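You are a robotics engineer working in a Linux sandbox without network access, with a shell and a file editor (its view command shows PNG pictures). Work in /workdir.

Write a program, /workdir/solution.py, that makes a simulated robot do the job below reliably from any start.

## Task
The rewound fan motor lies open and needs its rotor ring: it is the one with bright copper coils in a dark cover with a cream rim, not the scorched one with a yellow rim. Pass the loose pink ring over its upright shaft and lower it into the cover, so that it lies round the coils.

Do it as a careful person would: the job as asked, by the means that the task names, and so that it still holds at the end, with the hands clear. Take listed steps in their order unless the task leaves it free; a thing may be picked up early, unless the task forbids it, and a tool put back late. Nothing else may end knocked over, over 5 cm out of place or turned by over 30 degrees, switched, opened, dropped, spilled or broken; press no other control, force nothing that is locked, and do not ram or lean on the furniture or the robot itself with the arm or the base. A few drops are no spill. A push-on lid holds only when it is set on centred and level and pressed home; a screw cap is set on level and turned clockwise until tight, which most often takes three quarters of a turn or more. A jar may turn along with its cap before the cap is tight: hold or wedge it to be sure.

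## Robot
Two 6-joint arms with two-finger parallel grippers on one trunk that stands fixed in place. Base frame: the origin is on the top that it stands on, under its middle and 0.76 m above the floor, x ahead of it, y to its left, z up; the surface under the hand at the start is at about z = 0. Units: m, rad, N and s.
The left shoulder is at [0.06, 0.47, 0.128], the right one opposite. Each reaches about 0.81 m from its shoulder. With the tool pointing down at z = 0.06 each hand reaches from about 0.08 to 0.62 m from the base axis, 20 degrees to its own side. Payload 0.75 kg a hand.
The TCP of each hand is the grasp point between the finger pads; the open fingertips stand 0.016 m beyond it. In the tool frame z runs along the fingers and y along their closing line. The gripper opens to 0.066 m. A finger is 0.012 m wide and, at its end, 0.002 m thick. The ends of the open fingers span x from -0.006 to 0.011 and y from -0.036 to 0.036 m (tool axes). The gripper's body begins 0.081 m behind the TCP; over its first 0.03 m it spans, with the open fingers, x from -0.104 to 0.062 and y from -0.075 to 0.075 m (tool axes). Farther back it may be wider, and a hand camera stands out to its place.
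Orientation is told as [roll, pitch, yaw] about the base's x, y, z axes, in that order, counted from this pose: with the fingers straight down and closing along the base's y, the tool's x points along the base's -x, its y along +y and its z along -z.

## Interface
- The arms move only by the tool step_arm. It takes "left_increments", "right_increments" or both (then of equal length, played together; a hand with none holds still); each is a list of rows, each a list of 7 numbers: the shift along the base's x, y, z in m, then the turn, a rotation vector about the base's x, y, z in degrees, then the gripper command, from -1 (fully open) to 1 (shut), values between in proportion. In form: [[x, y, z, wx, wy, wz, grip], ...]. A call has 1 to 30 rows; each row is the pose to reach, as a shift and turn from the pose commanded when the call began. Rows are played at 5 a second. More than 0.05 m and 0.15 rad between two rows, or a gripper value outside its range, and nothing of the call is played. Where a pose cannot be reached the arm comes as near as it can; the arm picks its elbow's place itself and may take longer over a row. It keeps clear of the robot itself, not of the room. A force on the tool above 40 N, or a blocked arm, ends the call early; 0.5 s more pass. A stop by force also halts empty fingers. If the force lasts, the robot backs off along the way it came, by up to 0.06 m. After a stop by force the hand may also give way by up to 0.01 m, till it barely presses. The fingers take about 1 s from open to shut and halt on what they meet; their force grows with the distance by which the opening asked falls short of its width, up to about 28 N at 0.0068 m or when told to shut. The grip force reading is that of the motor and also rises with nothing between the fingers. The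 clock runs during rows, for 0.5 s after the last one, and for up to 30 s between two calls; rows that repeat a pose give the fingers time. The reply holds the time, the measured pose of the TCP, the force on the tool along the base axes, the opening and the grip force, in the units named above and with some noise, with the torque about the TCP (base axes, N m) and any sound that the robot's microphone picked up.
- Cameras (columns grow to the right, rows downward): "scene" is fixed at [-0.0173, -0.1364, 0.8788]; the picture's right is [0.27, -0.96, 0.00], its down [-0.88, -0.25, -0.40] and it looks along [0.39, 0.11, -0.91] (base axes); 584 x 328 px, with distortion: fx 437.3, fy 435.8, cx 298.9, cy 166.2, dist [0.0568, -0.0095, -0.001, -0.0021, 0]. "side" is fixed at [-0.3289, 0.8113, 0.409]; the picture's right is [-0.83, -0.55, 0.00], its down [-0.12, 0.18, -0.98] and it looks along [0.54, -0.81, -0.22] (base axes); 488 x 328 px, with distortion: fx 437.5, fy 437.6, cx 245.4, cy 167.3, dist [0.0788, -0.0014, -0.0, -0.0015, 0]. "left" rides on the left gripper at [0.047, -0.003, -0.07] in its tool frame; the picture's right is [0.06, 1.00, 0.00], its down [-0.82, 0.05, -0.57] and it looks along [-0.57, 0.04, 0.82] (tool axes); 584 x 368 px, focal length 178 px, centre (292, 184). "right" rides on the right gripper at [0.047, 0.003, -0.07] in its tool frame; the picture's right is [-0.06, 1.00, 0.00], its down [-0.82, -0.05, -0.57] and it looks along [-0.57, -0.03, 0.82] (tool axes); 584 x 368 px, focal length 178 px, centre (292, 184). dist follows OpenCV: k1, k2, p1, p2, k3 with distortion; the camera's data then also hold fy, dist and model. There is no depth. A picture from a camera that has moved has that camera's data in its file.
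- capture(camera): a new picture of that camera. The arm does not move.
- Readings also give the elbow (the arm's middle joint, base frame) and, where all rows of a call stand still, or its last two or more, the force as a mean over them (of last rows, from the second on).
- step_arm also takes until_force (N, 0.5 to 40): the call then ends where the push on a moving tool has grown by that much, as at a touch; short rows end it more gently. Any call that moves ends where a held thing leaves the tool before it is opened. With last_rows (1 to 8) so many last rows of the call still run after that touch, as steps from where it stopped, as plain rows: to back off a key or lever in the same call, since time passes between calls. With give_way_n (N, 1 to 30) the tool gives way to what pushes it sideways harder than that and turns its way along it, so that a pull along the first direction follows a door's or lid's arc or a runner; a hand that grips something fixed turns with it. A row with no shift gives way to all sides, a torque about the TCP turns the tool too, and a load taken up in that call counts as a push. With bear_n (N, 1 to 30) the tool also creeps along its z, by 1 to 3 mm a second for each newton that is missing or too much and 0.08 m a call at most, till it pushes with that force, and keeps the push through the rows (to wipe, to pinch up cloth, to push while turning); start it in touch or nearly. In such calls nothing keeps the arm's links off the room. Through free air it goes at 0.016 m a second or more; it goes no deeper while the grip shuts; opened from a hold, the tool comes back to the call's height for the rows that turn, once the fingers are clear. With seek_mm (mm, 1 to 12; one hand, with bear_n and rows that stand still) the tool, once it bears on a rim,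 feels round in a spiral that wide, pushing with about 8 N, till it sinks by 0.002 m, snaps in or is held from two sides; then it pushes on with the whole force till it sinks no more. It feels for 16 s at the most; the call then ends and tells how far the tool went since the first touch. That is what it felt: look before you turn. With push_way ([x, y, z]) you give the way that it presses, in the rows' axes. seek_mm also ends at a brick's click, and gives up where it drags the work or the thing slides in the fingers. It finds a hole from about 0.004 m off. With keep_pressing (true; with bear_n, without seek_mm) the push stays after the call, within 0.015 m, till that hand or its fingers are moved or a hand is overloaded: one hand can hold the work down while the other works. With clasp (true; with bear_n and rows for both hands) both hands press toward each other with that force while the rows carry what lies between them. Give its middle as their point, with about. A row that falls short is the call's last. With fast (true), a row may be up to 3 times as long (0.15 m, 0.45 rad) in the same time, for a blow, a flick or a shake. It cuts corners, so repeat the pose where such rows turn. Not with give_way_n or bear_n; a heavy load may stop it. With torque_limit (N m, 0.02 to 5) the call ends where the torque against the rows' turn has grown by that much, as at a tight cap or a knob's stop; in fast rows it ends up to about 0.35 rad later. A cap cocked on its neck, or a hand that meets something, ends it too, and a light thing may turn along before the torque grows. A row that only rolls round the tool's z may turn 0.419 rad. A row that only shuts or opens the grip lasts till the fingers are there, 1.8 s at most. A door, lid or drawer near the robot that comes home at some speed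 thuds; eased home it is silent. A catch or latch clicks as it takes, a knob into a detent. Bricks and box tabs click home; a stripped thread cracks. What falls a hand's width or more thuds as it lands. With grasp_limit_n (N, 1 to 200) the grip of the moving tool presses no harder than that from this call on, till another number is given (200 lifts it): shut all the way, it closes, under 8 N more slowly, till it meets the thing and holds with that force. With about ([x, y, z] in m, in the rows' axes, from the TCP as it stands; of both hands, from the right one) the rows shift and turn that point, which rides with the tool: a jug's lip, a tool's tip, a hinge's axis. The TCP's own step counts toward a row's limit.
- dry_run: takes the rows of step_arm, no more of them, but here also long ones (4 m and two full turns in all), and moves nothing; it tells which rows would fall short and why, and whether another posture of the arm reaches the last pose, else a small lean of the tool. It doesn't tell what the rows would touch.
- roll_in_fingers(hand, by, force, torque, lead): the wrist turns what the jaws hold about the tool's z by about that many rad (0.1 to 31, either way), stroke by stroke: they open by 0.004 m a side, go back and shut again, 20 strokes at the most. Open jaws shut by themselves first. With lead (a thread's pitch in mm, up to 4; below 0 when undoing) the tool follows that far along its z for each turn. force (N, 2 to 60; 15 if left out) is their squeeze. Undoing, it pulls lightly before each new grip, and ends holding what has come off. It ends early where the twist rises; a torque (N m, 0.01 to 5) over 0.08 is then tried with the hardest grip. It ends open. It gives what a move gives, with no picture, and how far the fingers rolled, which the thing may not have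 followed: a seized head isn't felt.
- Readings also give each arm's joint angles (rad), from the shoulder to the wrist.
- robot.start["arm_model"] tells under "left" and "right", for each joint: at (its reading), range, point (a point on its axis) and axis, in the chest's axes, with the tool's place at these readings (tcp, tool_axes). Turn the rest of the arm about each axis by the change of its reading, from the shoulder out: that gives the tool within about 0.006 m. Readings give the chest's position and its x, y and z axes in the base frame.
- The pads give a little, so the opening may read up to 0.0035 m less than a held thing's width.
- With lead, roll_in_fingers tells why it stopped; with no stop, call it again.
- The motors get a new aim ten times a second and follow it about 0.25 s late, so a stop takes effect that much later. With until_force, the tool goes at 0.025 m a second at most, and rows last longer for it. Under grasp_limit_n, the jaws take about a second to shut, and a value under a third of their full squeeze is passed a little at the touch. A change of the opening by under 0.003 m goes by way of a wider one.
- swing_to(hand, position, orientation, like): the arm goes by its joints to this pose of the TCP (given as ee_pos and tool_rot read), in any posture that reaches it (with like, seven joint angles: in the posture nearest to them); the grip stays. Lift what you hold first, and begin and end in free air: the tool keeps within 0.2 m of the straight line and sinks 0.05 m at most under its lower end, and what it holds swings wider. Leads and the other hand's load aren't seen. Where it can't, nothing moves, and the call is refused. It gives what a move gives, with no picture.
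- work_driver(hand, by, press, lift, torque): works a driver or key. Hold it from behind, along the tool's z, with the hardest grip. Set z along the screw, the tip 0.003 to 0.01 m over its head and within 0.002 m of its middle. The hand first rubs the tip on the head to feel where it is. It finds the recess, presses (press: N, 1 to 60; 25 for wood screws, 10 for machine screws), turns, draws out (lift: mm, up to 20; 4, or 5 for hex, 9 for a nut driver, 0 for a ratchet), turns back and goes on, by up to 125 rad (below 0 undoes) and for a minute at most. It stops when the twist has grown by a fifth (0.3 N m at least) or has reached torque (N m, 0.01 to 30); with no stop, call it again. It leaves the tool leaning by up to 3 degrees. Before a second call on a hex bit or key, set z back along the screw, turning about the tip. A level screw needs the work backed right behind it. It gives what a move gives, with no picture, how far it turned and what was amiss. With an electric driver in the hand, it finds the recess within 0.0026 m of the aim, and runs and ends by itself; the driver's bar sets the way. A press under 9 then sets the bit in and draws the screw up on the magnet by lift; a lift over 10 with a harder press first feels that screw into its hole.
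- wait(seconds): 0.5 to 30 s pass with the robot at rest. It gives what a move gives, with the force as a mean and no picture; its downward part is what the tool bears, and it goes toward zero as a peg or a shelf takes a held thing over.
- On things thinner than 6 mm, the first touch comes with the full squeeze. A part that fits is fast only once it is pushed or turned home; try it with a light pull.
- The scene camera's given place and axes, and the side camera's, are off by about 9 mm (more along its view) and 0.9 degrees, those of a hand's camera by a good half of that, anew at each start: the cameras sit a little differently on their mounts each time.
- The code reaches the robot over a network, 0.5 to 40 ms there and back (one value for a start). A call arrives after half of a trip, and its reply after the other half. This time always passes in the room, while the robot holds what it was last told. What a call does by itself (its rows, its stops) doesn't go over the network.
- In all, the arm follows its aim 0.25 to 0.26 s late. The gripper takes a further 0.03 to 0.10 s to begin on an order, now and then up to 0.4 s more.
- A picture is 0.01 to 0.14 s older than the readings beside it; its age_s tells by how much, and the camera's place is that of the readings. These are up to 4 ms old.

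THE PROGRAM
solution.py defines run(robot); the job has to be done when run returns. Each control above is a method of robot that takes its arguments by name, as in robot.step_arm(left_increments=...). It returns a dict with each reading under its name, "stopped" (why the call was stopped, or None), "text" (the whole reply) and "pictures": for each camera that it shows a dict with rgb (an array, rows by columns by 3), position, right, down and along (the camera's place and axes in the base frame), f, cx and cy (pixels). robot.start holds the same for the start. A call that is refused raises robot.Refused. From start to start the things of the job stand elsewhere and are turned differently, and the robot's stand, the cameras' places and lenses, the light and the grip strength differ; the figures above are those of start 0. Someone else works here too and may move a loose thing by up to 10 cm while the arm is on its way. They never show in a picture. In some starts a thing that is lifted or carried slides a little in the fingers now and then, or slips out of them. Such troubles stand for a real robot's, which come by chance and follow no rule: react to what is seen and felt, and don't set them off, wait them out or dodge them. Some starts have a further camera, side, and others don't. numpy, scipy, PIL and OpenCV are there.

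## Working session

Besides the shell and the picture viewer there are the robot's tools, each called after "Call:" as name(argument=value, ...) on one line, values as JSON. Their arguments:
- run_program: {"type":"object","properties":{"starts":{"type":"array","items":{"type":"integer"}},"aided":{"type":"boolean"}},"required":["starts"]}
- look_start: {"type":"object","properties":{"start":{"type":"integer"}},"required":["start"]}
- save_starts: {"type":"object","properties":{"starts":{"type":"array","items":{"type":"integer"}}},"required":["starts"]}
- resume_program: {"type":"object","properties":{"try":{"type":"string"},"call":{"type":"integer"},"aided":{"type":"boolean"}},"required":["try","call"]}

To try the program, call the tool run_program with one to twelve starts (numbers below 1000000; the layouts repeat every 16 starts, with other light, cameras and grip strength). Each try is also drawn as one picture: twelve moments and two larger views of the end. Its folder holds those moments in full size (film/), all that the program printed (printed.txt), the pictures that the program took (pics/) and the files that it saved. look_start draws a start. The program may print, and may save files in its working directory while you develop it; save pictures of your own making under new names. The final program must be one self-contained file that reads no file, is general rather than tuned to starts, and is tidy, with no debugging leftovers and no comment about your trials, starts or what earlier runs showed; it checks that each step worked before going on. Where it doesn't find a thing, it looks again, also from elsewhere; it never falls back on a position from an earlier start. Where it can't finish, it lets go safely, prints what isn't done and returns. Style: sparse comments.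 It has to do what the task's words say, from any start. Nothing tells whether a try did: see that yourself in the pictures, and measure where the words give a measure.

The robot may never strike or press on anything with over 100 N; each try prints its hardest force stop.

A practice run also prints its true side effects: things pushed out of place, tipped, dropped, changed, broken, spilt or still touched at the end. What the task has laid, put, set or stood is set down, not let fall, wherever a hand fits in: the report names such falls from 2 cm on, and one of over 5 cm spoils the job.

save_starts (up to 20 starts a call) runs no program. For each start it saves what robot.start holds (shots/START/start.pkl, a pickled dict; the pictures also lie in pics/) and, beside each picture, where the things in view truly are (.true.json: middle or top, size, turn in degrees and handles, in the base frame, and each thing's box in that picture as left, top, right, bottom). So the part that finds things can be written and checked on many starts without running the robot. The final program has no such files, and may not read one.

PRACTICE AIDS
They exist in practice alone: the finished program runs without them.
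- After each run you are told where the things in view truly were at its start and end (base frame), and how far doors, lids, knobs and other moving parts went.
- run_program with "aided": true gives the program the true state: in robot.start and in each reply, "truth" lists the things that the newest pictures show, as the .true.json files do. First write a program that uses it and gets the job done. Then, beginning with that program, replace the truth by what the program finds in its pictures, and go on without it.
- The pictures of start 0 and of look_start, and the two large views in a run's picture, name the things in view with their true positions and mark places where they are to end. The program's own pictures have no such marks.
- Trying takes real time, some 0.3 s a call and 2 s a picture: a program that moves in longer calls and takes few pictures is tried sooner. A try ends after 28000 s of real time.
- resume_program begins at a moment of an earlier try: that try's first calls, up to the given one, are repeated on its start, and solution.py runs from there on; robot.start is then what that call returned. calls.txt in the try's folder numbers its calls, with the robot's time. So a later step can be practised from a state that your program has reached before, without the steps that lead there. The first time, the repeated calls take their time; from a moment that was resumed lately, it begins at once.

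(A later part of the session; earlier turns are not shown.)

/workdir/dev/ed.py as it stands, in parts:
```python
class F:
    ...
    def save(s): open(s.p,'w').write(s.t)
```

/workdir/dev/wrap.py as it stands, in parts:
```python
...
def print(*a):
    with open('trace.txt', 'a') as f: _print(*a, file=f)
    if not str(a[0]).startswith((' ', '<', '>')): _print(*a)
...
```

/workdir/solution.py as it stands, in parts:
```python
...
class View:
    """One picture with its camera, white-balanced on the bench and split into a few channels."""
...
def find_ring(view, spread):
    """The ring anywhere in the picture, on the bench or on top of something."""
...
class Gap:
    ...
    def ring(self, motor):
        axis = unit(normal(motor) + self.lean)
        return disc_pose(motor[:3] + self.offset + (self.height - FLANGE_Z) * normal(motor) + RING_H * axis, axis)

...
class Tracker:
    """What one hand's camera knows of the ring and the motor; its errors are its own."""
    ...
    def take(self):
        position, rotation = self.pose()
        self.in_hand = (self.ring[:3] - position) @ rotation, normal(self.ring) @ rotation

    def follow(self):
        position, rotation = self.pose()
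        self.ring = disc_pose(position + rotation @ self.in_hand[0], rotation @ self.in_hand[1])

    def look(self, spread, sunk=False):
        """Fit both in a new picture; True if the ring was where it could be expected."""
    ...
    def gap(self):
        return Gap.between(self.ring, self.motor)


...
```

Call:
run_program(starts=[2401,2514,2614,2711,2808,2907,3004,3101])

```text
start 2401: the program ran to its end; ended at 127 s after 87 calls; force stops 0; side effects: none; picture: runs/034_start2401/film.png
truly, at the start (base frame, m): old fan rotor ring middle [0.311, -0.136, 0.012], turned -7.0 degrees; rewound fan bottom cover middle [0.34, 0.07, 0.018], turned 90.0 degrees; rewound fan stator middle [0.34, 0.07, 0.077], turned 90.0 degrees; grey fan top cover middle [0.308, 0.372, 0.073], turned 130.0 degrees; hexagonal pot middle [0.493, 0.215, 0.02], turned 96.0 degrees; thin screwdriver middle [0.471, 0.126, 0.006], turned -143.0 degrees; grey fan stator middle [0.308, 0.372, 0.093], turned 130.0 degrees; slot insulating paper middle [0.5, -0.162, 0.0]; combination pliers handle middle [0.42, 0.307, 0.007], turned to 0.0 degrees (shut 0.0, open 32.0); combination pliers middle [0.401, 0.314, 0.007], turned -144.0 degrees; grey fan bottom cover middle [0.308, 0.372, 0.034], turned 130.0 degrees; plastic tub middle [0.35, -0.36, 0.043], turned 90.0 degrees; finned motor housing middle [0.592, -0.035, 0.067], turned 90.0 degrees; leather wallet middle [0.528, -0.262, 0.014], turned 76.0 degrees; short screwdriver middle [0.474, 0.302, 0.01], turned -128.0 degrees; notebook middle [0.34, 0.409, 0.008], turned 50.0 degrees
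truly, at the end (base frame, m): old fan rotor ring middle [0.341, 0.069, 0.032], turned -27.0 degrees; rewound fan bottom cover middle [0.341, 0.071, 0.018], turned 90.0 degrees; grey fan top cover middle [0.308, 0.372, 0.073], turned 130.0 degrees; grey fan stator middle [0.308, 0.372, 0.093], turned 130.0 degrees; grey fan bottom cover middle [0.308, 0.372, 0.034], turned 130.0 degrees; plastic tub middle [0.35, -0.36, 0.043], turned 90.0 degrees; notebook middle [0.34, 0.409, 0.008], turned 50.0 degrees; combination pliers middle [0.401, 0.314, 0.007], turned -144.0 degrees; combination pliers handle middle [0.42, 0.307, 0.007], turned to 0.0 degrees (shut 0.0, open 32.0); pin punch middle [0.46, 0.4, 0.004], turned -137.0 degrees; steel scale pan middle [0.41, 0.546, 0.056], turned 90.0 degrees; rewound fan stator middle [0.341, 0.071, 0.077], turned 90.0 degrees; short screwdriver middle [0.474, 0.302, 0.01], turned -128.0 degrees; hexagonal pot middle [0.493, 0.215, 0.02], turned 96.0 degrees; wire scale middle [0.344, 0.575, 0.017], turned 70.0 degrees; old capacitor middle [0.478, 0.49, 0.01], turned 62.0 degrees
truly, parts that move: combination pliers handle turns from 0 (shut) to 32 (open) degrees: 0 at the start, 0 to 0 on the way, 0 at the end
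Done: the ring lies in the cover, round the coils.

start 2514: the program ran to its end; ended at 131 s after 93 calls; force stops 0; side effects: none; picture: runs/034_start2514/film.png
truly, at the start (base frame, m): old fan rotor ring middle [0.296, -0.187, 0.012], turned 80.0 degrees; rewound fan bottom cover middle [0.29, 0.02, 0.018], turned 90.0 degrees; rewound fan stator middle [0.29, 0.02, 0.077], turned 90.0 degrees; thin screwdriver middle [0.421, 0.076, 0.006], turned -143.0 degrees; hexagonal pot middle [0.443, 0.165, 0.02], turned 96.0 degrees; combination pliers handle middle [0.369, 0.258, 0.007], turned to 0.0 degrees (shut 0.0, open 32.0); combination pliers middle [0.351, 0.264, 0.007], turned -144.0 degrees; grey fan top cover middle [0.258, 0.322, 0.073], turned 130.0 degrees; short screwdriver middle [0.424, 0.252, 0.01], turned -128.0 degrees; slot insulating paper middle [0.45, -0.212, 0.0]; grey fan stator middle [0.258, 0.322, 0.093], turned 130.0 degrees; finned motor housing middle [0.542, -0.085, 0.067], turned 90.0 degrees; grey fan bottom cover middle [0.258, 0.322, 0.034], turned 130.0 degrees; old fan top cover middle [0.603, 0.168, 0.057], turned 90.0 degrees; plastic tub middle [0.3, -0.41, 0.043], turned 90.0 degrees; leather wallet middle [0.478, -0.312, 0.014], turned 76.0 degrees
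truly, at the end (base frame, m): old fan rotor ring middle [0.29, 0.021, 0.032], turned 56.0 degrees; rewound fan bottom cover middle [0.29, 0.02, 0.018], turned 90.0 degrees; grey fan top cover middle [0.258, 0.322, 0.073], turned 130.0 degrees; grey fan stator middle [0.258, 0.322, 0.093], turned 130.0 degrees; grey fan bottom cover middle [0.258, 0.322, 0.034], turned 130.0 degrees; plastic tub middle [0.3, -0.41, 0.043], turned 90.0 degrees; notebook middle [0.29, 0.359, 0.008], turned 50.0 degrees; combination pliers middle [0.351, 0.264, 0.007], turned -144.0 degrees; combination pliers handle middle [0.369, 0.258, 0.007], turned to 0.0 degrees (shut 0.0, open 32.0); steel scale pan middle [0.36, 0.496, 0.056], turned 90.0 degrees; pin punch middle [0.41, 0.35, 0.004], turned -137.0 degrees; wire scale middle [0.293, 0.525, 0.017], turned 70.0 degrees; short screwdriver middle [0.424, 0.252, 0.01], turned -128.0 degrees; old capacitor middle [0.428, 0.44, 0.01], turned 62.0 degrees; tare key middle [0.204, 0.558, 0.021], slid to -0.0 (shut 0.0, open 0.002); leather wallet middle [0.478, -0.312, 0.014], turned 76.0 degrees
truly, parts that move: combination pliers handle turns from 0 (shut) to 32 (open) degrees: 0 at the start, 0 to 0 on the way, 0 at the end; tare key slides from 0 (shut) to 2 (open) mm: -0 at the start, -0 to -0 on the way, -0 at the end
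Done: the ring lies in the cover, round the coils.

start 2614: the program ran to its end; ended at 155 s after 111 calls; force stops 0; side effects: none; picture: runs/034_start2614/film.png
truly, at the start (base frame, m): old fan rotor ring middle [0.288, -0.103, 0.012], turned -76.0 degrees; rewound fan bottom cover middle [0.34, 0.12, 0.018], turned 90.0 degrees; rewound fan stator middle [0.34, 0.12, 0.077], turned 90.0 degrees; hexagonal pot middle [0.493, 0.265, 0.02], turned 96.0 degrees; thin screwdriver middle [0.471, 0.176, 0.006], turned -143.0 degrees; combination pliers handle middle [0.42, 0.357, 0.007], turned to 0.0 degrees (shut 0.0, open 32.0); grey fan top cover middle [0.308, 0.422, 0.073], turned 130.0 degrees; combination pliers middle [0.401, 0.364, 0.007], turned -144.0 degrees; grey fan stator middle [0.308, 0.422, 0.093], turned 130.0 degrees; short screwdriver middle [0.474, 0.352, 0.01], turned -128.0 degrees; grey fan bottom cover middle [0.308, 0.422, 0.034], turned 130.0 degrees; notebook middle [0.34, 0.459, 0.008], turned 50.0 degrees; old fan top cover middle [0.653, 0.268, 0.057], turned 90.0 degrees; plastic tub middle [0.35, -0.31, 0.043], turned 90.0 degrees; pin punch middle [0.46, 0.45, 0.004], turned -137.0 degrees; finned motor housing middle [0.592, 0.015, 0.067], turned 90.0 degrees
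truly, at the end (base frame, m): old fan rotor ring middle [0.341, 0.119, 0.032], turned -99.0 degrees; rewound fan bottom cover middle [0.34, 0.119, 0.018], turned 89.0 degrees; grey fan top cover middle [0.308, 0.422, 0.073], turned 130.0 degrees; grey fan stator middle [0.308, 0.422, 0.093], turned 130.0 degrees; plastic tub middle [0.35, -0.31, 0.043], turned 90.0 degrees; grey fan bottom cover middle [0.308, 0.422, 0.034], turned 130.0 degrees; notebook middle [0.34, 0.459, 0.008], turned 50.0 degrees; combination pliers middle [0.401, 0.364, 0.007], turned -144.0 degrees; combination pliers handle middle [0.42, 0.357, 0.007], turned to 0.0 degrees (shut 0.0, open 32.0); rewound fan stator middle [0.34, 0.119, 0.078], turned 89.0 degrees; hexagonal pot middle [0.493, 0.265, 0.02], turned 96.0 degrees; short screwdriver middle [0.474, 0.352, 0.01], turned -128.0 degrees; pin punch middle [0.46, 0.45, 0.004], turned -137.0 degrees; thin screwdriver middle [0.471, 0.176, 0.006], turned -143.0 degrees; parts tray middle [0.43, -0.55, 0.013], turned 90.0 degrees; steel scale pan middle [0.41, 0.596, 0.056], turned 90.0 degrees
truly, parts that move: combination pliers handle turns from 0 (shut) to 32 (open) degrees: 0 at the start, 0 to 0 on the way, 0 at the end
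Done: the ring lies in the cover, round the coils.

start 2711: the program ran to its end; ended at 130 s after 89 calls; force stops 0; side effects: none; picture: runs/034_start2711/film.png
truly, at the start (base frame, m): old fan rotor ring middle [0.281, -0.229, 0.012], turned -118.0 degrees; rewound fan bottom cover middle [0.34, 0.02, 0.018], turned 90.0 degrees; rewound fan stator middle [0.34, 0.02, 0.077], turned 90.0 degrees; thin screwdriver middle [0.471, 0.076, 0.006], turned -143.0 degrees; slot insulating paper middle [0.5, -0.212, 0.0]; hexagonal pot middle [0.493, 0.165, 0.02], turned 96.0 degrees; plastic tub middle [0.35, -0.41, 0.043], turned 90.0 degrees; leather wallet middle [0.528, -0.312, 0.014], turned 76.0 degrees; combination pliers handle middle [0.419, 0.258, 0.007], turned to 0.0 degrees (shut 0.0, open 32.0); finned motor housing middle [0.592, -0.085, 0.067], turned 90.0 degrees; grey fan top cover middle [0.308, 0.322, 0.073], turned 130.0 degrees; combination pliers middle [0.401, 0.264, 0.007], turned -144.0 degrees; grey fan stator middle [0.308, 0.322, 0.093], turned 130.0 degrees; grey fan bottom cover middle [0.308, 0.322, 0.034], turned 130.0 degrees; short screwdriver middle [0.474, 0.252, 0.01], turned -128.0 degrees; old fan top cover middle [0.653, 0.168, 0.057], turned 90.0 degrees
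truly, at the end (base frame, m): old fan rotor ring middle [0.341, 0.017, 0.032], turned -139.0 degrees; rewound fan bottom cover middle [0.34, 0.017, 0.018], turned 90.0 degrees; grey fan top cover middle [0.308, 0.322, 0.073], turned 130.0 degrees; grey fan stator middle [0.308, 0.322, 0.093], turned 130.0 degrees; grey fan bottom cover middle [0.308, 0.322, 0.034], turned 130.0 degrees; plastic tub middle [0.35, -0.41, 0.043], turned 90.0 degrees; notebook middle [0.34, 0.359, 0.008], turned 50.0 degrees; combination pliers middle [0.401, 0.264, 0.007], turned -144.0 degrees; combination pliers handle middle [0.419, 0.258, 0.007], turned to 0.0 degrees (shut 0.0, open 32.0); steel scale pan middle [0.41, 0.496, 0.056], turned 90.0 degrees; tare key middle [0.254, 0.558, 0.021], slid to -0.0 (shut 0.0, open 0.002); wire scale middle [0.343, 0.525, 0.017], turned 70.0 degrees; pin punch middle [0.46, 0.35, 0.004], turned -137.0 degrees; short screwdriver middle [0.474, 0.252, 0.01], turned -128.0 degrees; old capacitor middle [0.478, 0.44, 0.01], turned 62.0 degrees; leather wallet middle [0.528, -0.312, 0.014], turned 76.0 degrees
truly, parts that move: combination pliers handle turns from 0 (shut) to 32 (open) degrees: 0 at the start, 0 to 0 on the way, 0 at the end; tare key slides from 0 (shut) to 2 (open) mm: -0 at the start, -0 to -0 on the way, -0 at the end
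Done: the ring lies in the cover, round the coils.

start 2808: the program ran to its end; ended at 119 s after 80 calls; force stops 0; side effects: none; picture: runs/034_start2808/film.png
truly, at the start (base frame, m): old fan rotor ring middle [0.266, -0.108, 0.012], turned 178.0 degrees; rewound fan bottom cover middle [0.34, 0.17, 0.018], turned 90.0 degrees; rewound fan stator middle [0.34, 0.17, 0.077], turned 90.0 degrees; thin screwdriver middle [0.471, 0.226, 0.006], turned -143.0 degrees; hexagonal pot middle [0.493, 0.315, 0.02], turned 96.0 degrees; combination pliers handle middle [0.42, 0.407, 0.007], turned to 0.0 degrees (shut 0.0, open 32.0); grey fan top cover middle [0.308, 0.472, 0.073], turned 130.0 degrees; combination pliers middle [0.401, 0.414, 0.007], turned -144.0 degrees; grey fan stator middle [0.308, 0.472, 0.093], turned 130.0 degrees; grey fan bottom cover middle [0.308, 0.472, 0.034], turned 130.0 degrees; finned motor housing middle [0.592, 0.065, 0.067], turned 90.0 degrees; short screwdriver middle [0.474, 0.402, 0.01], turned -128.0 degrees; plastic tub middle [0.35, -0.26, 0.043], turned 90.0 degrees; slot insulating paper middle [0.5, -0.062, 0.0]; old fan top cover middle [0.653, 0.318, 0.057], turned 90.0 degrees; notebook middle [0.34, 0.509, 0.008], turned 50.0 degrees
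truly, at the end (base frame, m): old fan rotor ring middle [0.34, 0.17, 0.032], turned 134.0 degrees; rewound fan bottom cover middle [0.34, 0.17, 0.018], turned 89.0 degrees; grey fan top cover middle [0.308, 0.472, 0.073], turned 130.0 degrees; plastic tub middle [0.35, -0.26, 0.043], turned 90.0 degrees; grey fan stator middle [0.308, 0.472, 0.093], turned 130.0 degrees; grey fan bottom cover middle [0.308, 0.472, 0.034], turned 130.0 degrees; rewound fan stator middle [0.34, 0.17, 0.077], turned 89.0 degrees; combination pliers middle [0.401, 0.414, 0.007], turned -144.0 degrees; combination pliers handle middle [0.42, 0.407, 0.007], turned to 0.0 degrees (shut 0.0, open 32.0); notebook middle [0.34, 0.509, 0.008], turned 50.0 degrees; hexagonal pot middle [0.493, 0.315, 0.02], turned 96.0 degrees; oil can middle [0.255, -0.64, 0.093], turned 110.0 degrees; thin screwdriver middle [0.471, 0.226, 0.006], turned -143.0 degrees; parts tray middle [0.43, -0.5, 0.013], turned 90.0 degrees; short screwdriver middle [0.474, 0.402, 0.01], turned -128.0 degrees; leather wallet middle [0.528, -0.162, 0.014], turned 76.0 degrees
truly, parts that move: combination pliers handle turns from 0 (shut) to 32 (open) degrees: 0 at the start, 0 to 0 on the way, 0 at the end
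Done: the ring lies in the cover, round the coils.

start 2907: the program ran to its end; ended at 190 s after 141 calls; force stops 0; side effects: none; picture: runs/034_start2907/film.png
truly, at the start (base frame, m): old fan rotor ring middle [0.35, -0.199, 0.012], turned -179.0 degrees; rewound fan bottom cover middle [0.34, 0.02, 0.018], turned 90.0 degrees; plastic tub middle [0.35, -0.41, 0.043], turned 90.0 degrees; rewound fan stator middle [0.34, 0.02, 0.077], turned 90.0 degrees; slot insulating paper middle [0.5, -0.212, 0.0]; leather wallet middle [0.528, -0.312, 0.014], turned 76.0 degrees; grey fan top cover middle [0.308, 0.322, 0.073], turned 130.0 degrees; grey fan stator middle [0.308, 0.322, 0.093], turned 130.0 degrees; hexagonal pot middle [0.493, 0.165, 0.02], turned 96.0 degrees; combination pliers handle middle [0.419, 0.258, 0.007], turned to 0.0 degrees (shut 0.0, open 32.0); grey fan bottom cover middle [0.308, 0.322, 0.034], turned 130.0 degrees; thin screwdriver middle [0.471, 0.076, 0.006], turned -143.0 degrees; combination pliers middle [0.401, 0.264, 0.007], turned -144.0 degrees; finned motor housing middle [0.592, -0.085, 0.067], turned 90.0 degrees; short screwdriver middle [0.474, 0.252, 0.01], turned -128.0 degrees; notebook middle [0.34, 0.359, 0.008], turned 50.0 degrees
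truly, at the end (base frame, m): old fan rotor ring middle [0.341, 0.025, 0.032], turned 159.0 degrees; rewound fan bottom cover middle [0.343, 0.024, 0.018], turned 91.0 degrees; grey fan top cover middle [0.308, 0.322, 0.073], turned 130.0 degrees; grey fan stator middle [0.308, 0.322, 0.093], turned 130.0 degrees; grey fan bottom cover middle [0.308, 0.322, 0.034], turned 130.0 degrees; plastic tub middle [0.35, -0.41, 0.043], turned 90.0 degrees; notebook middle [0.34, 0.359, 0.008], turned 50.0 degrees; combination pliers middle [0.401, 0.264, 0.007], turned -144.0 degrees; combination pliers handle middle [0.419, 0.258, 0.007], turned to 0.0 degrees (shut 0.0, open 32.0); steel scale pan middle [0.41, 0.496, 0.056], turned 90.0 degrees; pin punch middle [0.46, 0.35, 0.004], turned -137.0 degrees; short screwdriver middle [0.474, 0.252, 0.01], turned -128.0 degrees; old capacitor middle [0.478, 0.44, 0.01], turned 62.0 degrees; leather wallet middle [0.528, -0.312, 0.014], turned 76.0 degrees; slot insulating paper middle [0.5, -0.212, 0.0]; rewound fan stator middle [0.343, 0.024, 0.078], turned 91.0 degrees
truly, parts that move: combination pliers handle turns from 0 (shut) to 32 (open) degrees: 0 at the start, 0 to 0 on the way, 0 at the end; tare key slides from 0 (shut) to 2 (open) mm: -0 at the start, -0 to -0 on the way, -0 at the end
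Done: the ring lies in the cover, round the coils.

start 3004: the program ran to its end; ended at 114 s after 77 calls; force stops 0; side effects: none; picture: runs/034_start3004/film.png
truly, at the start (base frame, m): old fan rotor ring middle [0.262, -0.187, 0.012], turned -100.0 degrees; rewound fan bottom cover middle [0.29, 0.02, 0.018], turned 90.0 degrees; rewound fan stator middle [0.29, 0.02, 0.077], turned 90.0 degrees; thin screwdriver middle [0.421, 0.076, 0.006], turned -143.0 degrees; hexagonal pot middle [0.443, 0.165, 0.02], turned 96.0 degrees; slot insulating paper middle [0.45, -0.212, 0.0]; finned motor housing middle [0.542, -0.085, 0.067], turned 90.0 degrees; combination pliers handle middle [0.369, 0.258, 0.007], turned to 0.0 degrees (shut 0.0, open 32.0); leather wallet middle [0.478, -0.312, 0.014], turned 76.0 degrees; combination pliers middle [0.351, 0.264, 0.007], turned -144.0 degrees; plastic tub middle [0.3, -0.41, 0.043], turned 90.0 degrees; short screwdriver middle [0.424, 0.252, 0.01], turned -128.0 degrees; old fan top cover middle [0.603, 0.168, 0.057], turned 90.0 degrees; grey fan top cover middle [0.258, 0.322, 0.073], turned 130.0 degrees; old fan stator middle [0.603, 0.168, 0.077], turned 90.0 degrees; grey fan stator middle [0.258, 0.322, 0.093], turned 130.0 degrees
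truly, at the end (base frame, m): old fan rotor ring middle [0.29, 0.019, 0.032], turned -124.0 degrees; rewound fan bottom cover middle [0.29, 0.021, 0.018], turned 90.0 degrees; grey fan top cover middle [0.258, 0.322, 0.073], turned 130.0 degrees; grey fan stator middle [0.258, 0.322, 0.093], turned 130.0 degrees; grey fan bottom cover middle [0.258, 0.322, 0.034], turned 130.0 degrees; plastic tub middle [0.3, -0.41, 0.043], turned 90.0 degrees; notebook middle [0.29, 0.359, 0.008], turned 50.0 degrees; combination pliers middle [0.351, 0.264, 0.007], turned -144.0 degrees; combination pliers handle middle [0.369, 0.258, 0.007], turned to 0.0 degrees (shut 0.0, open 32.0); steel scale pan middle [0.36, 0.496, 0.056], turned 90.0 degrees; pin punch middle [0.41, 0.35, 0.004], turned -137.0 degrees; wire scale middle [0.293, 0.525, 0.017], turned 70.0 degrees; short screwdriver middle [0.424, 0.252, 0.01], turned -128.0 degrees; old capacitor middle [0.428, 0.44, 0.01], turned 62.0 degrees; leather wallet middle [0.478, -0.312, 0.014], turned 76.0 degrees; bunch of burnt copper wire middle [0.466, 0.553, 0.119], turned -180.0 degrees
truly, parts that move: combination pliers handle turns from 0 (shut) to 32 (open) degrees: 0 at the start, 0 to 0 on the way, 0 at the end
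Done: the ring lies in the cover, round the coils.

start 3101: the program ran to its end; ended at 116 s after 78 calls; force stops 0; side effects: none; picture: runs/034_start3101/film.png
truly, at the start (base frame, m): old fan rotor ring middle [0.267, -0.175, 0.012], turned -65.0 degrees; rewound fan bottom cover middle [0.34, 0.07, 0.018], turned 90.0 degrees; rewound fan stator middle [0.34, 0.07, 0.077], turned 90.0 degrees; slot insulating paper middle [0.5, -0.162, 0.0]; thin screwdriver middle [0.471, 0.126, 0.006], turned -143.0 degrees; hexagonal pot middle [0.493, 0.215, 0.02], turned 96.0 degrees; grey fan top cover middle [0.308, 0.372, 0.073], turned 130.0 degrees; finned motor housing middle [0.592, -0.035, 0.067], turned 90.0 degrees; plastic tub middle [0.35, -0.36, 0.043], turned 90.0 degrees; grey fan stator middle [0.308, 0.372, 0.093], turned 130.0 degrees; combination pliers handle middle [0.419, 0.308, 0.007], turned to 0.0 degrees (shut 0.0, open 32.0); leather wallet middle [0.528, -0.262, 0.014], turned 76.0 degrees; combination pliers middle [0.401, 0.314, 0.007], turned -144.0 degrees; grey fan bottom cover middle [0.308, 0.372, 0.034], turned 130.0 degrees; short screwdriver middle [0.474, 0.302, 0.01], turned -128.0 degrees; notebook middle [0.34, 0.409, 0.008], turned 50.0 degrees
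truly, at the end (base frame, m): old fan rotor ring middle [0.34, 0.069, 0.032], turned -83.0 degrees; rewound fan bottom cover middle [0.34, 0.068, 0.018], turned 89.0 degrees; grey fan top cover middle [0.308, 0.372, 0.073], turned 130.0 degrees; grey fan stator middle [0.308, 0.372, 0.093], turned 130.0 degrees; grey fan bottom cover middle [0.308, 0.372, 0.034], turned 130.0 degrees; plastic tub middle [0.35, -0.36, 0.043], turned 90.0 degrees; notebook middle [0.34, 0.409, 0.008], turned 50.0 degrees; combination pliers middle [0.401, 0.314, 0.007], turned -144.0 degrees; combination pliers handle middle [0.419, 0.308, 0.007], turned to 0.0 degrees (shut 0.0, open 32.0); pin punch middle [0.46, 0.4, 0.004], turned -137.0 degrees; steel scale pan middle [0.41, 0.546, 0.056], turned 90.0 degrees; short screwdriver middle [0.474, 0.302, 0.01], turned -128.0 degrees; rewound fan stator middle [0.34, 0.068, 0.077], turned 89.0 degrees; wire scale middle [0.343, 0.575, 0.017], turned 70.0 degrees; hexagonal pot middle [0.493, 0.215, 0.02], turned 96.0 degrees; tare key middle [0.254, 0.608, 0.021], slid to -0.0 (shut 0.0, open 0.002)
truly, parts that move: combination pliers handle turns from 0 (shut) to 32 (open) degrees: 0 at the start, 0 to 0 on the way, 0 at the end; tare key slides from 0 (shut) to 2 (open) mm: -0 at the start, -0 to -0 on the way, -0 at the end
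Done: the ring lies in the cover, round the coils.
```

```bash
cd /workdir; python - <<'EOF'
import json,glob
j=json.load(open(sorted(glob.glob('shots/0/pics/*scene*.true.json'))[0]))
L=j if isinstance(j,list) else j.get('things',j)
for t in L:
    if any(k in str(t.get('name')) for k in ('rewound','rotor ring','goal')): print(t)
EOF
for s in 2907 2614; do awk '{printf "%s:%s:%s ", $1,$2,substr($4,1,1)}' runs/034_start$s/calls.txt; echo; done
```

```text
{'name': 'old fan rotor ring', 'centre': [0.351, -0.204, 0.012], 'size': [0.162, 0.162, 0.025], 'yaw': 89.0, 'tilt': 0, 'foot_top_z': [0.0, 0.025], 'box': [342, 143, 421, 218]}
{'name': 'rewound fan bottom cover', 'centre': [0.34, 0.02, 0.018], 'size': [0.2, 0.2, 0.036], 'yaw': 90.0, 'tilt': 0, 'foot_top_z': [0.0, 0.036], 'box': [229, 113, 324, 199]}
{'name': 'rewound fan stator', 'centre': [0.34, 0.02, 0.077], 'size': [0.135, 0.135, 0.145], 'yaw': 90.0, 'tilt': 0, 'foot_top_z': [0.005, 0.15], 'box': [244, 124, 309, 186]}
1:2.0:s 2:2.7:s 3:3.4:s 4:3.4:c 5:8.7:s 6:9.4:s 7:10.1:s 8:10.1:c 9:13.2:s 10:14.4:s 11:15.1:s 12:15.1:c 13:17.7:s 14:18.4:s 15:18.4:c 16:20.8:s 17:21.9:s 18:23.4:s 19:24.8:s 20:25.9:s 21:27.0:s 22:28.3:s 23:29.2:s 24:30.5:s 25:31.5:s 26:32.8:s 27:33.7:s 28:36.8:s 29:38.3:s 30:39.1:s 31:39.1:c 32:40.0:c 33:42.0:s 34:42.8:s 35:42.8:c 36:44.0:c 37:46.1:s 38:47.5:s 39:47.5:c 40:48.8:c 41:51.9:s 42:51.9:c 43:53.2:c 44:57.0:s 45:57.0:c 46:58.1:c 47:63.0:s 48:63.0:c 49:67.1:c 50:72.3:s 51:72.3:c 52:74.2:c 53:78.4:s 54:78.4:c 55:80.3:c 56:83.8:s 57:83.8:c 58:85.6:c 59:88.2:s 60:88.2:c 61:90.0:c 62:92.5:s 63:92.5:c 64:94.3:c 65:96.2:c 66:99.3:s 67:99.3:c 68:101.0:c 69:102.9:c 70:105.6:s 71:105.6:c 72:107.0:c 73:108.0:c 74:109.9:s 75:109.9:c 76:110.9:c 77:112.2:c 78:114.9:s 79:114.9:c 80:116.2:c 81:117.3:c 82:120.3:s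 83:121.7:s 84:122.6:s 85:123.5:s 86:124.2:s 87:124.2:c 88:127.2:c 89:130.5:s 90:131.2:s 91:131.2:c 92:132.4:c 93:137.7:s 94:138.4:s 95:138.4:c 96:140.1:c 97:142.6:s 98:144.0:s 99:144.7:s 100:144.7:c 101:145.8:c 102:148.8:s 103:148.8:c 104:150.2:c 105:152.5:s 106:152.5:c 107:153.6:c 108:154.6:c 109:156.4:s 110:156.4:c 111:157.4:c 112:159.3:s 113:159.3:c 114:160.2:c 115:162.1:s 116:162.1:c 117:163.3:c 118:165.3:s 119:165.3:c 120:166.3:c 121:168.2:s 122:168.2:c 123:169.3:c 124:171.2:s 125:171.2:c 126:172.2:c 127:174.1:s 128:174.1:c 129:175.0:c 130:177.9:s 131:179.2:s 132:180.1:s 133:180.8:s 134:181.5:s 135:181.5:c 136:183.1:c 137:185.8:s 138:186.5:s 139:188.9:s 140:189.6:s 141:190.3:s 
1:2.0:s 2:2.7:s 3:2.8:c 4:7.6:s 5:8.3:s 6:9.1:s 7:9.1:c 8:13.4:s 9:14.6:s 10:15.3:s 11:15.3:c 12:18.3:s 13:19.0:s 14:19.1:c 15:21.7:s 16:22.8:s 17:24.4:s 18:25.5:s 19:26.6:s 20:27.6:s 21:28.9:s 22:29.8:s 23:31.2:s 24:32.1:s 25:34.6:s 26:36.2:s 27:37.0:s 28:37.0:c 29:38.3:c 30:40.4:s 31:41.1:s 32:41.1:c 33:42.2:c 34:43.8:s 35:45.1:s 36:45.1:c 37:46.3:c 38:49.0:s 39:49.1:c 40:50.4:c 41:54.5:s 42:54.5:c 43:55.7:c 44:60.2:s 45:60.2:c 46:61.6:c 47:66.5:s 48:66.5:c 49:68.3:c 50:72.2:s 51:72.2:c 52:74.1:c 53:75.5:c 54:77.5:c 55:80.9:s 56:80.9:c 57:82.6:c 58:85.3:s 59:85.3:c 60:86.9:c 61:89.6:s 62:89.6:c 63:91.0:c 64:93.7:s 65:93.8:c 66:95.4:c 67:98.0:s 68:98.0:c 69:99.7:c 70:102.7:s 71:102.7:c 72:104.2:c 73:106.7:s 74:106.7:c 75:107.9:c 76:109.8:s 77:109.8:c 78:110.8:c 79:114.4:s 80:115.8:s 81:116.7:s 82:117.6:s 83:118.3:s 84:118.4:c 85:120.1:c 86:122.9:s 87:123.6:s 88:125.1:s 89:125.9:s 90:126.6:s 91:127.5:s 92:128.3:s 93:128.3:c 94:132.2:s 95:133.3:s 96:134.3:s 97:136.6:s 98:137.5:s 99:138.9:s 100:140.2:s 101:141.2:s 102:142.8:s 103:143.7:s 104:144.4:s 105:144.4:c 106:146.8:c 107:150.1:s 108:150.8:s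 109:153.6:s 110:154.4:s 111:155.1:s 
```

View /workdir/runs/034_start2907/film.png

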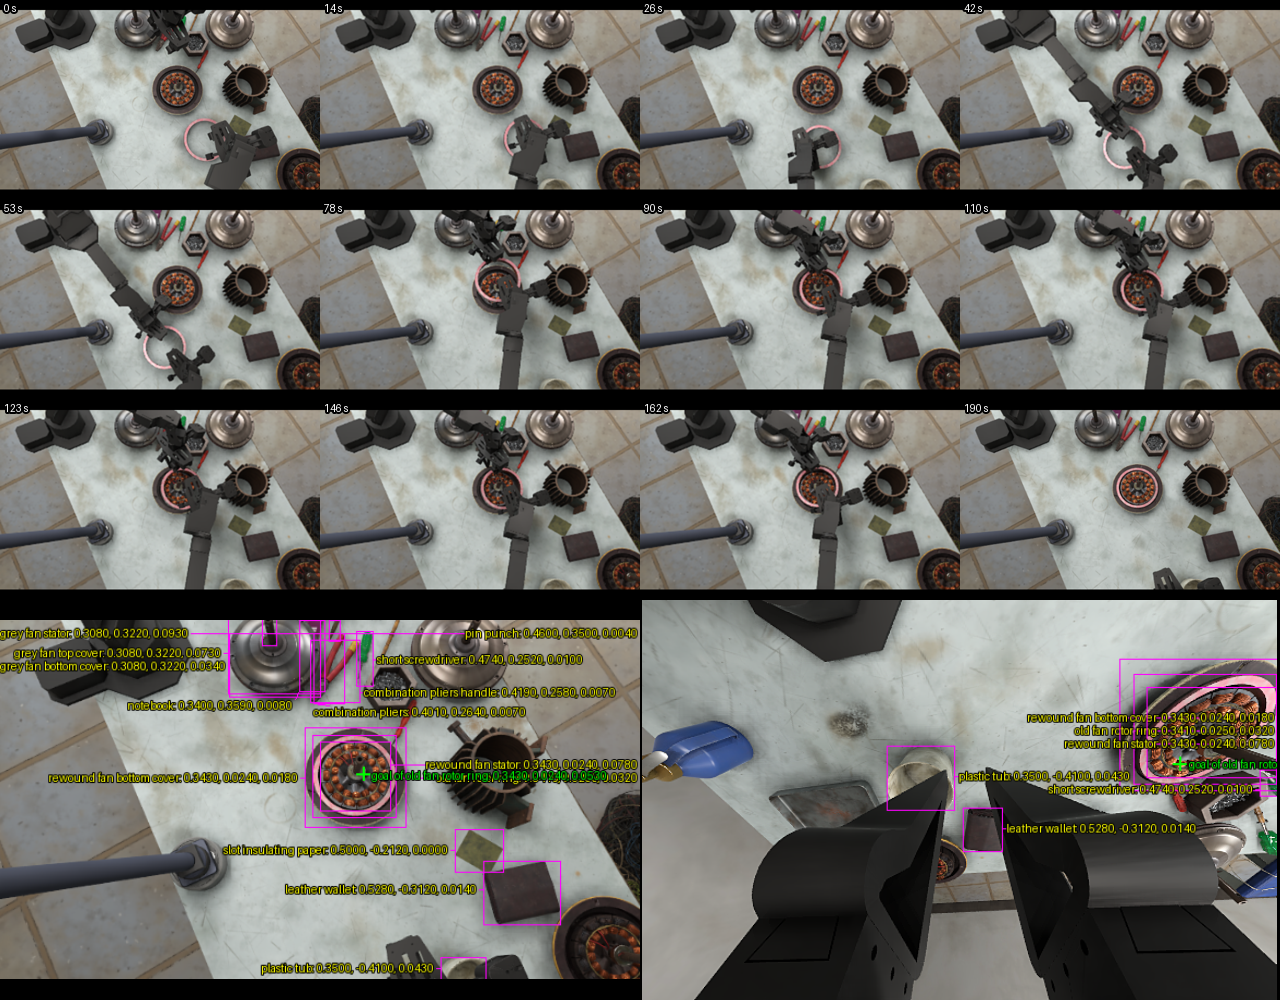

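View /workdir/runs/034_start2614/film.png

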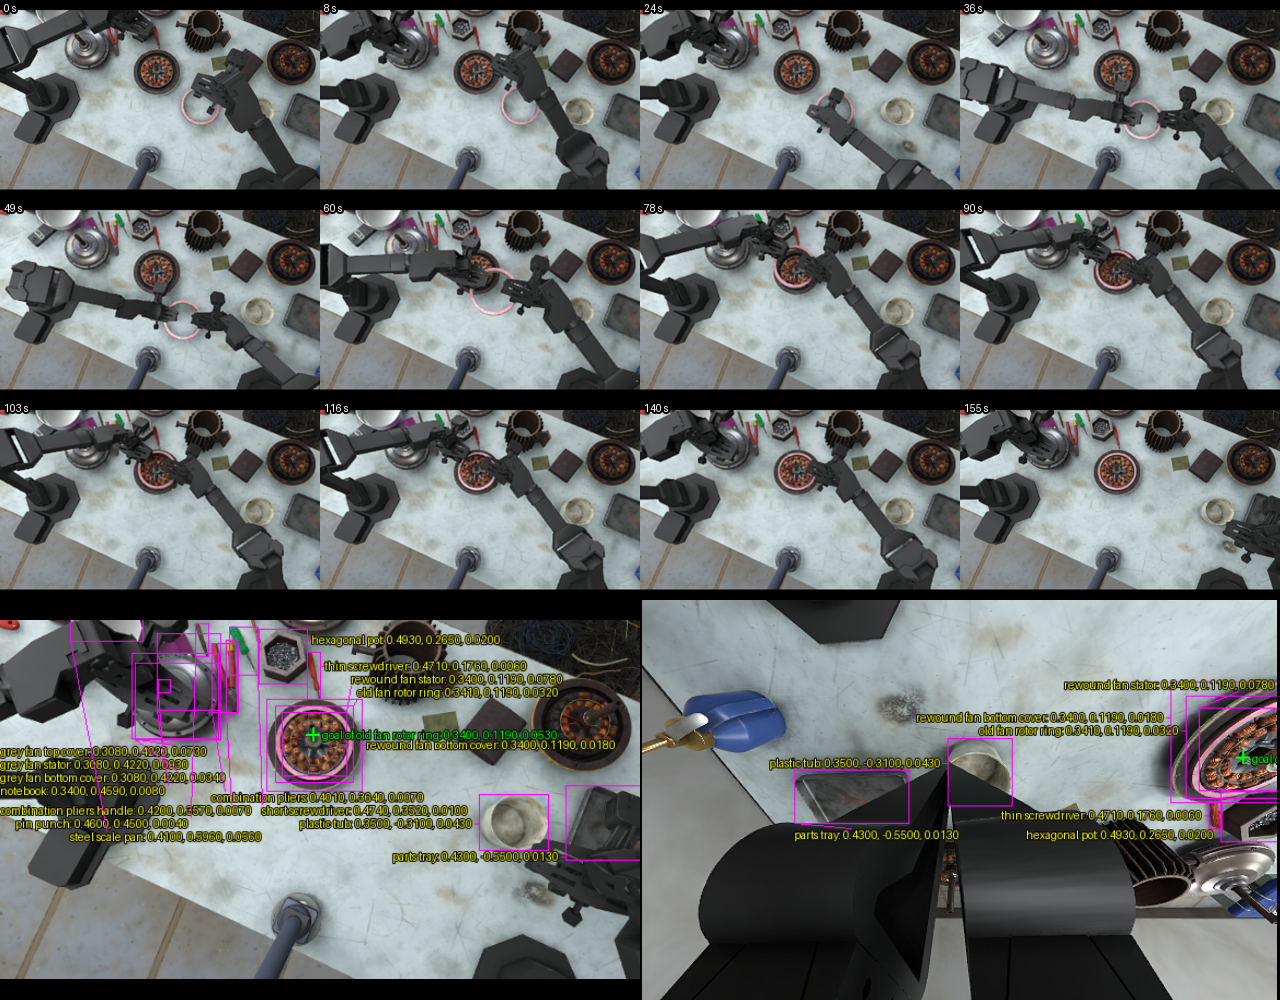

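```bash
cd /workdir; ls runs/034_start2907/pics | grep png | tr '\n' ' '; echo; ls runs/034_start2614/pics | grep png | tr '\n' ' '; cat > dev/offl.py <<'EOF'
import sys,glob,json,numpy as np,cv2
sys.path.insert(0,'/workdir')
import solution as S
from PIL import Image
def view(p):
    j=json.load(open(p[:-4]+'.json')); j['rgb']=np.array(Image.open(p).convert('RGB')); return j
if __name__=='__main__':
    ims=[np.array(Image.open(p).convert('RGB'))[:260] for p in sys.argv[1:]]
    while len(ims)%2: ims.append(ims[0]*0)
    Image.fromarray(np.vstack([np.hstack(ims[i:i+2]) for i in range(0,len(ims),2)])).save('/workdir/dev/m.png')
EOF
```

```text
000_left.png 000_right.png 000_scene.png 000_side.png 004_scene.png 009_right.png 014_right.png 017_right.png 037_left.png 038_right.png 042_left.png 043_right.png 047_left.png 048_right.png 050_left.png 051_right.png 054_left.png 055_right.png 058_left.png 059_right.png 062_left.png 063_right.png 066_left.png 067_right.png 070_left.png 071_right.png 073_left.png 074_right.png 077_left.png 078_right.png 079_right.png 082_left.png 083_right.png 084_right.png 087_left.png 088_right.png 089_right.png 092_left.png 093_right.png 094_right.png 096_left.png 097_right.png 099_right.png 106_left.png 107_right.png 111_left.png 112_right.png 116_left.png 117_right.png 121_left.png 122_right.png 125_left.png 126_right.png 128_left.png 129_right.png 131_right.png 133_left.png 134_right.png 136_left.png 137_right.png 140_left.png 141_right.png 143_left.png 144_right.png 146_left.png 147_right.png 150_left.png 151_right.png 153_left.png 154_right.png 161_left.png 162_right.png 
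000_left.png 000_right.png 000_scene.png 000_side.png 003_scene.png 008_right.png 013_right.png 017_right.png 034_left.png 035_right.png 038_left.png 039_right.png 043_left.png 044_right.png 047_left.png 048_right.png 051_left.png 052_right.png 055_left.png 056_right.png 059_left.png 060_right.png 063_left.png 064_left.png 065_right.png 066_right.png 069_left.png 070_right.png 073_left.png 074_right.png 077_left.png 078_right.png 080_left.png 081_right.png 084_left.png 085_right.png 088_left.png 089_right.png 091_left.png 092_right.png 095_left.png 096_right.png 103_left.png 104_right.png 113_right.png 127_left.png 128_right.png 
```

```bash
cd /workdir; P=runs/034_start2907/pics; python dev/offl.py $P/070_left.png $P/071_right.png $P/077_left.png $P/078_right.png $P/096_left.png $P/097_right.png $P/106_left.png $P/107_right.png
```

```text
(no output)
```

View /workdir/dev/m.png

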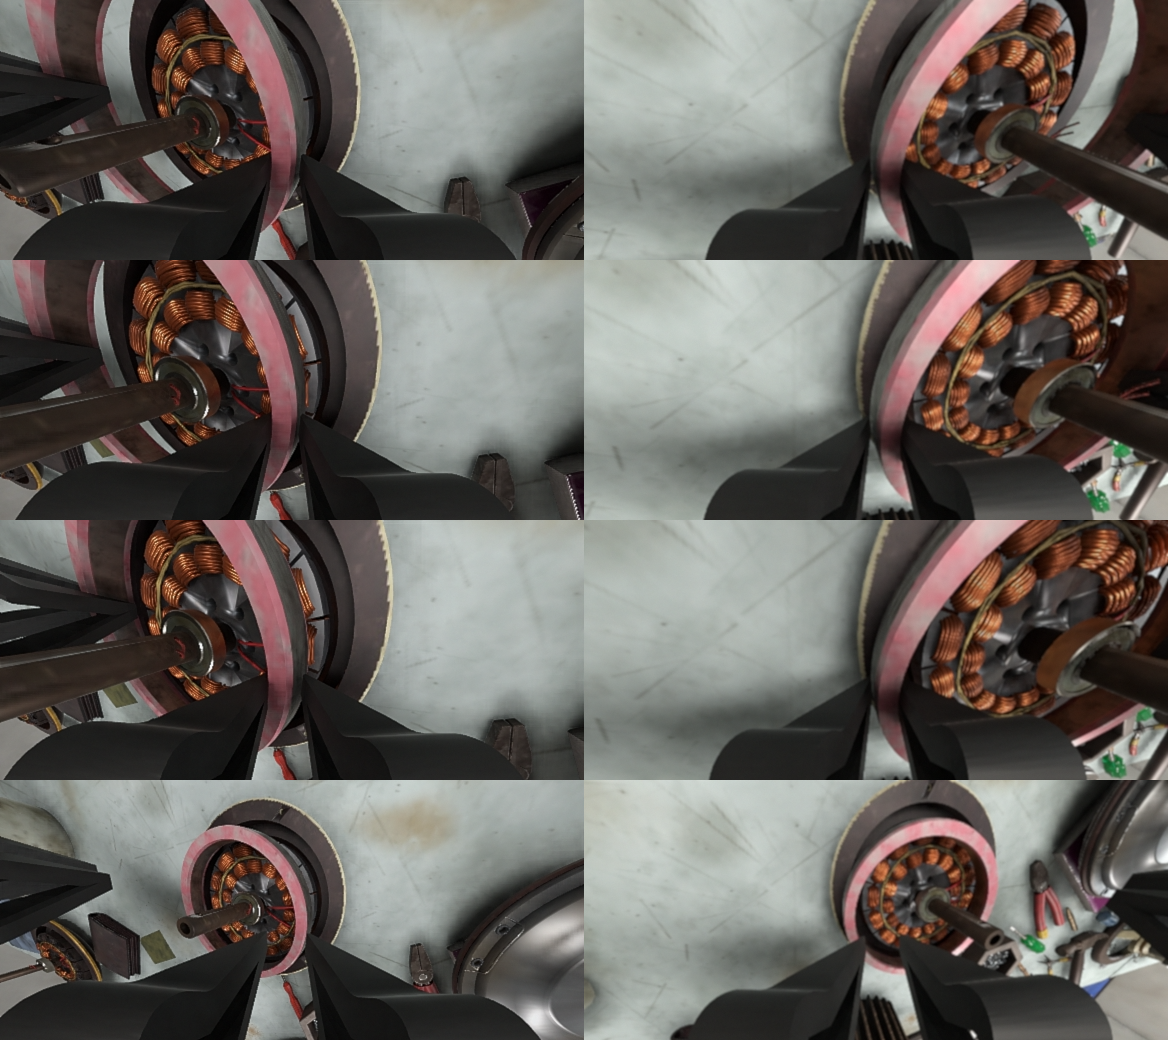

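```bash
cd /workdir; export OMP_NUM_THREADS=1; cat runs/034_start2907/pics/077_left.json; cat > dev/replay.py <<'EOF'
import sys,glob,json,numpy as np,cv2
sys.path.insert(0,'/workdir'); sys.path.insert(0,'/workdir/dev')
import solution as S
from offl import view
np.set_printoptions(precision=1,suppress=True)
run,first,last=sys.argv[1],int(sys.argv[2]),int(sys.argv[3])
CT={'left':(np.array([0.047,-0.003,-0.07]),np.array([[0.06,1,0],[-0.82,0.05,-0.57],[-0.57,0.04,0.82]])),
    'right':(np.array([0.047,0.003,-0.07]),np.array([[-0.06,1,0],[-0.82,-0.05,-0.57],[-0.57,-0.03,0.82]]))}
class A:
    pic={}; op=0.011
    def rotation(s,h):
        j=s.pic[h]; R=np.array([j['right'],j['down'],j['along']]).T@CT[h][1]; u,_,v=np.linalg.svd(R); return u@v
    def position(s,h): return np.array(s.pic[h]['position'])-s.rotation(h)@CT[h][0]
    def view(s,h): return S.View(s.pic[h],s.op)
a=A(); eyes={}; FITS=[]
_lr,_lm=S.locate_ring,S.locate_motor
def lr(*x,**k): f=_lr(*x,**k); FITS.append('r%.2f/%d'%(f.support,f.count)); return f
def lm(*x,**k): f=_lm(*x,**k); FITS.append('m%.2f/%d'%(f.support,f.count)); return f
S.locate_ring,S.locate_motor=lr,lm
motor=np.array([float(sys.argv[4]),float(sys.argv[5]),0.036,0,0]); cnt={}
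for p in sorted(glob.glob(run+'/pics/*.png')):
    n,h=p.split('/')[-1][:-4].split('_'); n=int(n)
    if not first<=n<=last or h not in CT: continue
    a.pic[h]=view(p); cnt[h]=cnt.get(h,0)+1; held=cnt[h]>3; a.op=0.011 if held else 0.044; del FITS[:]
    if h not in eyes: eyes[h]=S.Tracker(a,h,S.find_ring(a.view(h),S.LOOSE),motor)
    e=eyes[h]
    if held: e.follow()
    ok=e.look(S.HELD if held else S.LOOSE if cnt[h]==1 else S.NEAR); e.take(); g=e.gap()
    print(n,h[0],'z%.0f'%(a.position(h)[2]*1e3),'off',g.offset[:2]*1e3,'h%.1f'%(g.height*1e3),'lean',np.degrees(g.lean[:2]),'motor',e.motor[:3]*1e3,np.degrees(e.motor[3:]),'ring',e.ring[:3]*1e3,' '.join(FITS))
EOF
python dev/replay.py runs/034_start2907 37 99 0.34 0.02
```

```text
{"position": [0.2962, 0.0929, 0.1391], "right": [-0.0485, 0.9684, -0.2447], "down": [0.8061, 0.1826, 0.5629], "along": [0.5898, -0.17, -0.7894], "f": 177.7, "cx": 292.0, "cy": 184.0, "age_s": 0.033}37 l z105 off [-134.5 -188.6] h0.0 lean [-7.7 -0.5] motor [340.  20.  36.] [0. 0.] ring [ 202.2 -168.8   24.3] r0.72/314 r0.71/309 r0.75/325 m0.00/0
38 r z104 off [-144.6 -173.2] h2.7 lean [ 0.2 -1.2] motor [340.  20.  36.] [0. 0.] ring [ 195.4 -153.7   27.2] r0.68/306 r0.71/317 r0.70/313 m0.26/9
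42 l z62 off [-141.9 -189. ] h-0.8 lean [-7.6 -0.4] motor [340.  20.  36.] [0. 0.] ring [ 194.9 -169.2   23.5] r0.73/366 m0.00/0
43 r z61 off [-142.9 -173.8] h1.1 lean [ 0.4 -1.3] motor [340.  20.  36.] [0. 0.] ring [ 197.2 -154.4   25.6] r0.69/401 m0.13/9
47 l z24 off [-149.2 -190.7] h-0.6 lean [-7.4 -0. ] motor [340.  20.  36.] [0. 0.] ring [ 187.6 -170.7   23.7] r0.66/312 m0.00/0
48 r z23 off [-142. -175.] h0.7 lean [ 0.4 -1.3] motor [340.  20.  36.] [0. 0.] ring [ 198.2 -155.6   25.2] r0.59/274 m0.00/0
50 l z21 off [-149.7 -191.3] h-0.5 lean [-7.4  0.1] motor [340.  20.  36.] [0. 0.] ring [ 187.1 -171.3   23.8] r0.58/256 m0.00/0
51 r z20 off [-142.8 -174.5] h0.3 lean [ 0.5 -1.7] motor [340.  20.  36.] [0. 0.] ring [ 197.5 -155.3   24.7] r0.56/242 m0.00/0
54 l z83 off [-139.9 -175.3] h65.8 lean [-2.3  4. ] motor [340.  20.  36.] [0. 0.] ring [ 199.2 -153.6   90.2] r0.63/221 m0.00/0
55 r z95 off [-137.7 -159.8] h70.9 lean [5.4 2.6] motor [340.  20.  36.] [0. 0.] ring [ 204.6 -138.7   95.3] r0.66/314 m0.00/0
58 l z197 off [ -78.7 -109.5] h176.2 lean [-3.   2.1] motor [340.  20.  36.] [0. 0.] ring [260.1 -88.6 200.7] r0.64/233 m0.94/60 m0.29/19 m0.28/26 m0.29/28
59 r z208 off [ -66.5 -106.9] h180.1 lean [5.1 2.1] motor [326.6  30.   42.2] [ 0.  -0.4] ring [262.4 -77.2 209.9] r0.58/251 m0.80/107
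62 l z202 off [-7.5  5.8] h178.8 lean [ 1.6 -3.9] motor [354.7  24.1  29.7] [-6.6 -3. ] ring [328.7  19.5 195. ] r0.49/234 m0.92/164
63 r z195 off [-12.7 -11.1] h188.1 lean [ 0.7 -9.8] motor [337.1  22.5  26.9] [2.3 5.9] ring [331.7  25.4 204.2] r0.61/218 m0.61/124
66 l z138 off [-5.2 31.9] h120.0 lean [-1.1  0.5] motor [348.1   7.2  20.7] [-5.  -6.7] ring [333.1  26.8 131.3] r0.51/247 m0.70/117
67 r z130 off [-1.4 12.1] h114.5 lean [ 0.5 -2. ] motor [339.   21.4  36.5] [ 1.  -0.8] ring [339.6  31.3 139.6] r0.58/209 m0.78/180
70 l z94 off [-2.5 10.6] h78.9 lean [-0.8  0.2] motor [342.9   4.   21.3] [-4.9 -5.4] ring [334.3   8.4  88.9] r0.44/209 m0.64/109
71 r z88 off [ 3.9 -5.7] h72.5 lean [ 1.  -0.7] motor [338.7  21.1  36.2] [ 0.8 -1.3] ring [343.9  13.7  96.9] r0.43/155 m0.75/147
73 l z81 off [-2.5  3.7] h68.4 lean [0.8 1.2] motor [341.9   3.1  21.4] [-5.  -4.8] ring [334.8   2.6  78. ] r0.45/216 m0.55/101
74 r z80 off [  5.5 -12.8] h61.6 lean [1.6 0.7] motor [338.8  21.   36.8] [ 0.6 -1.2] ring [345.5   7.5  86.6] r0.43/163 m0.74/73
77 l z72 off [-0.7 -1.1] h58.7 lean [0.4 1.3] motor [341.9   3.1  21.4] [-5.  -4.8] ring [337.3  -1.4  68.2] r0.49/233 m0.51/104
78 r z69 off [  8.7 -15.9] h51.4 lean [0.9 0.1] motor [338.8  21.   36.8] [ 0.6 -1.2] ring [348.3   4.3  76.3] r0.35/133 m0.37/45
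79 r z69 off [  8.7 -16.2] h50.9 lean [0.9 0.2] motor [338.8  21.   36.8] [ 0.6 -1.2] ring [348.4   4.1  75.8] r0.35/132 m0.28/33
82 l z71 off [ 1.9 -2.6] h56.8 lean [-0.9  0. ] motor [341.9   3.1  21.4] [-5.  -4.8] ring [339.5  -3.2  66.2] r0.43/206 m0.51/97
83 r z67 off [ 12.3 -18.4] h51.0 lean [-0.6  0.2] motor [338.8  21.   36.8] [ 0.6 -1.2] ring [351.3   1.9  75.7] r0.38/141 m0.43/26
84 r z66 off [ 12.4 -18.6] h50.9 lean [-0.5  0.3] motor [338.8  21.   36.8] [ 0.6 -1.2] ring [351.4   1.7  75.6] r0.38/139 m0.46/26
87 l z71 off [ 2.2 -1.7] h56.6 lean [-0.5 -1.6] motor [341.9   3.1  21.4] [-5.  -4.8] ring [339.9  -3.   66.1] r0.42/202 m0.48/84
88 r z65 off [ 12.2 -18.5] h49.0 lean [-0.2  0.4] motor [338.8  21.   36.8] [ 0.6 -1.2] ring [351.4   1.9  73.8] r0.33/117 m0.40/21
89 r z65 off [ 12.3 -18.5] h49.0 lean [-0.2  0.4] motor [338.8  21.   36.8] [ 0.6 -1.2] ring [351.4   1.9  73.8] r0.33/119 m0.47/26
92 l z71 off [0.9 0.1] h55.7 lean [-0.  -2.5] motor [341.9   3.1  21.4] [-5.  -4.8] ring [339.   -1.5  65.3] r0.42/198 m0.45/73
93 r z63 off [ 11.3 -17.2] h46.9 lean [0.5 0.7] motor [338.8  21.   36.8] [ 0.6 -1.2] ring [350.7   3.3  71.7] r0.31/111 m0.46/30
94 r z63 off [ 11.3 -17. ] h46.9 lean [0.5 0.7] motor [338.8  21.   36.8] [ 0.6 -1.2] ring [350.7   3.5  71.7] r0.30/110 m0.55/23
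96 l z71 off [0.7 0.8] h53.2 lean [ 1.5 -5.5] motor [341.9   3.1  21.4] [-5.  -4.8] ring [339.5  -1.9  62.6] r0.40/190 m0.33/45
97 r z56 off [ 12.9 -16.7] h40.1 lean [0.5 0.7] motor [338.8  21.   36.8] [ 0.6 -1.2] ring [352.2   4.   64.9] r0.26/92 m0.62/16
99 r z56 off [ 13.1 -16.6] h40.3 lean [0.4 0.6] motor [338.8  21.   36.8] [ 0.6 -1.2] ring [352.4   4.1  65.1] r0.20/104 m0.58/15
```

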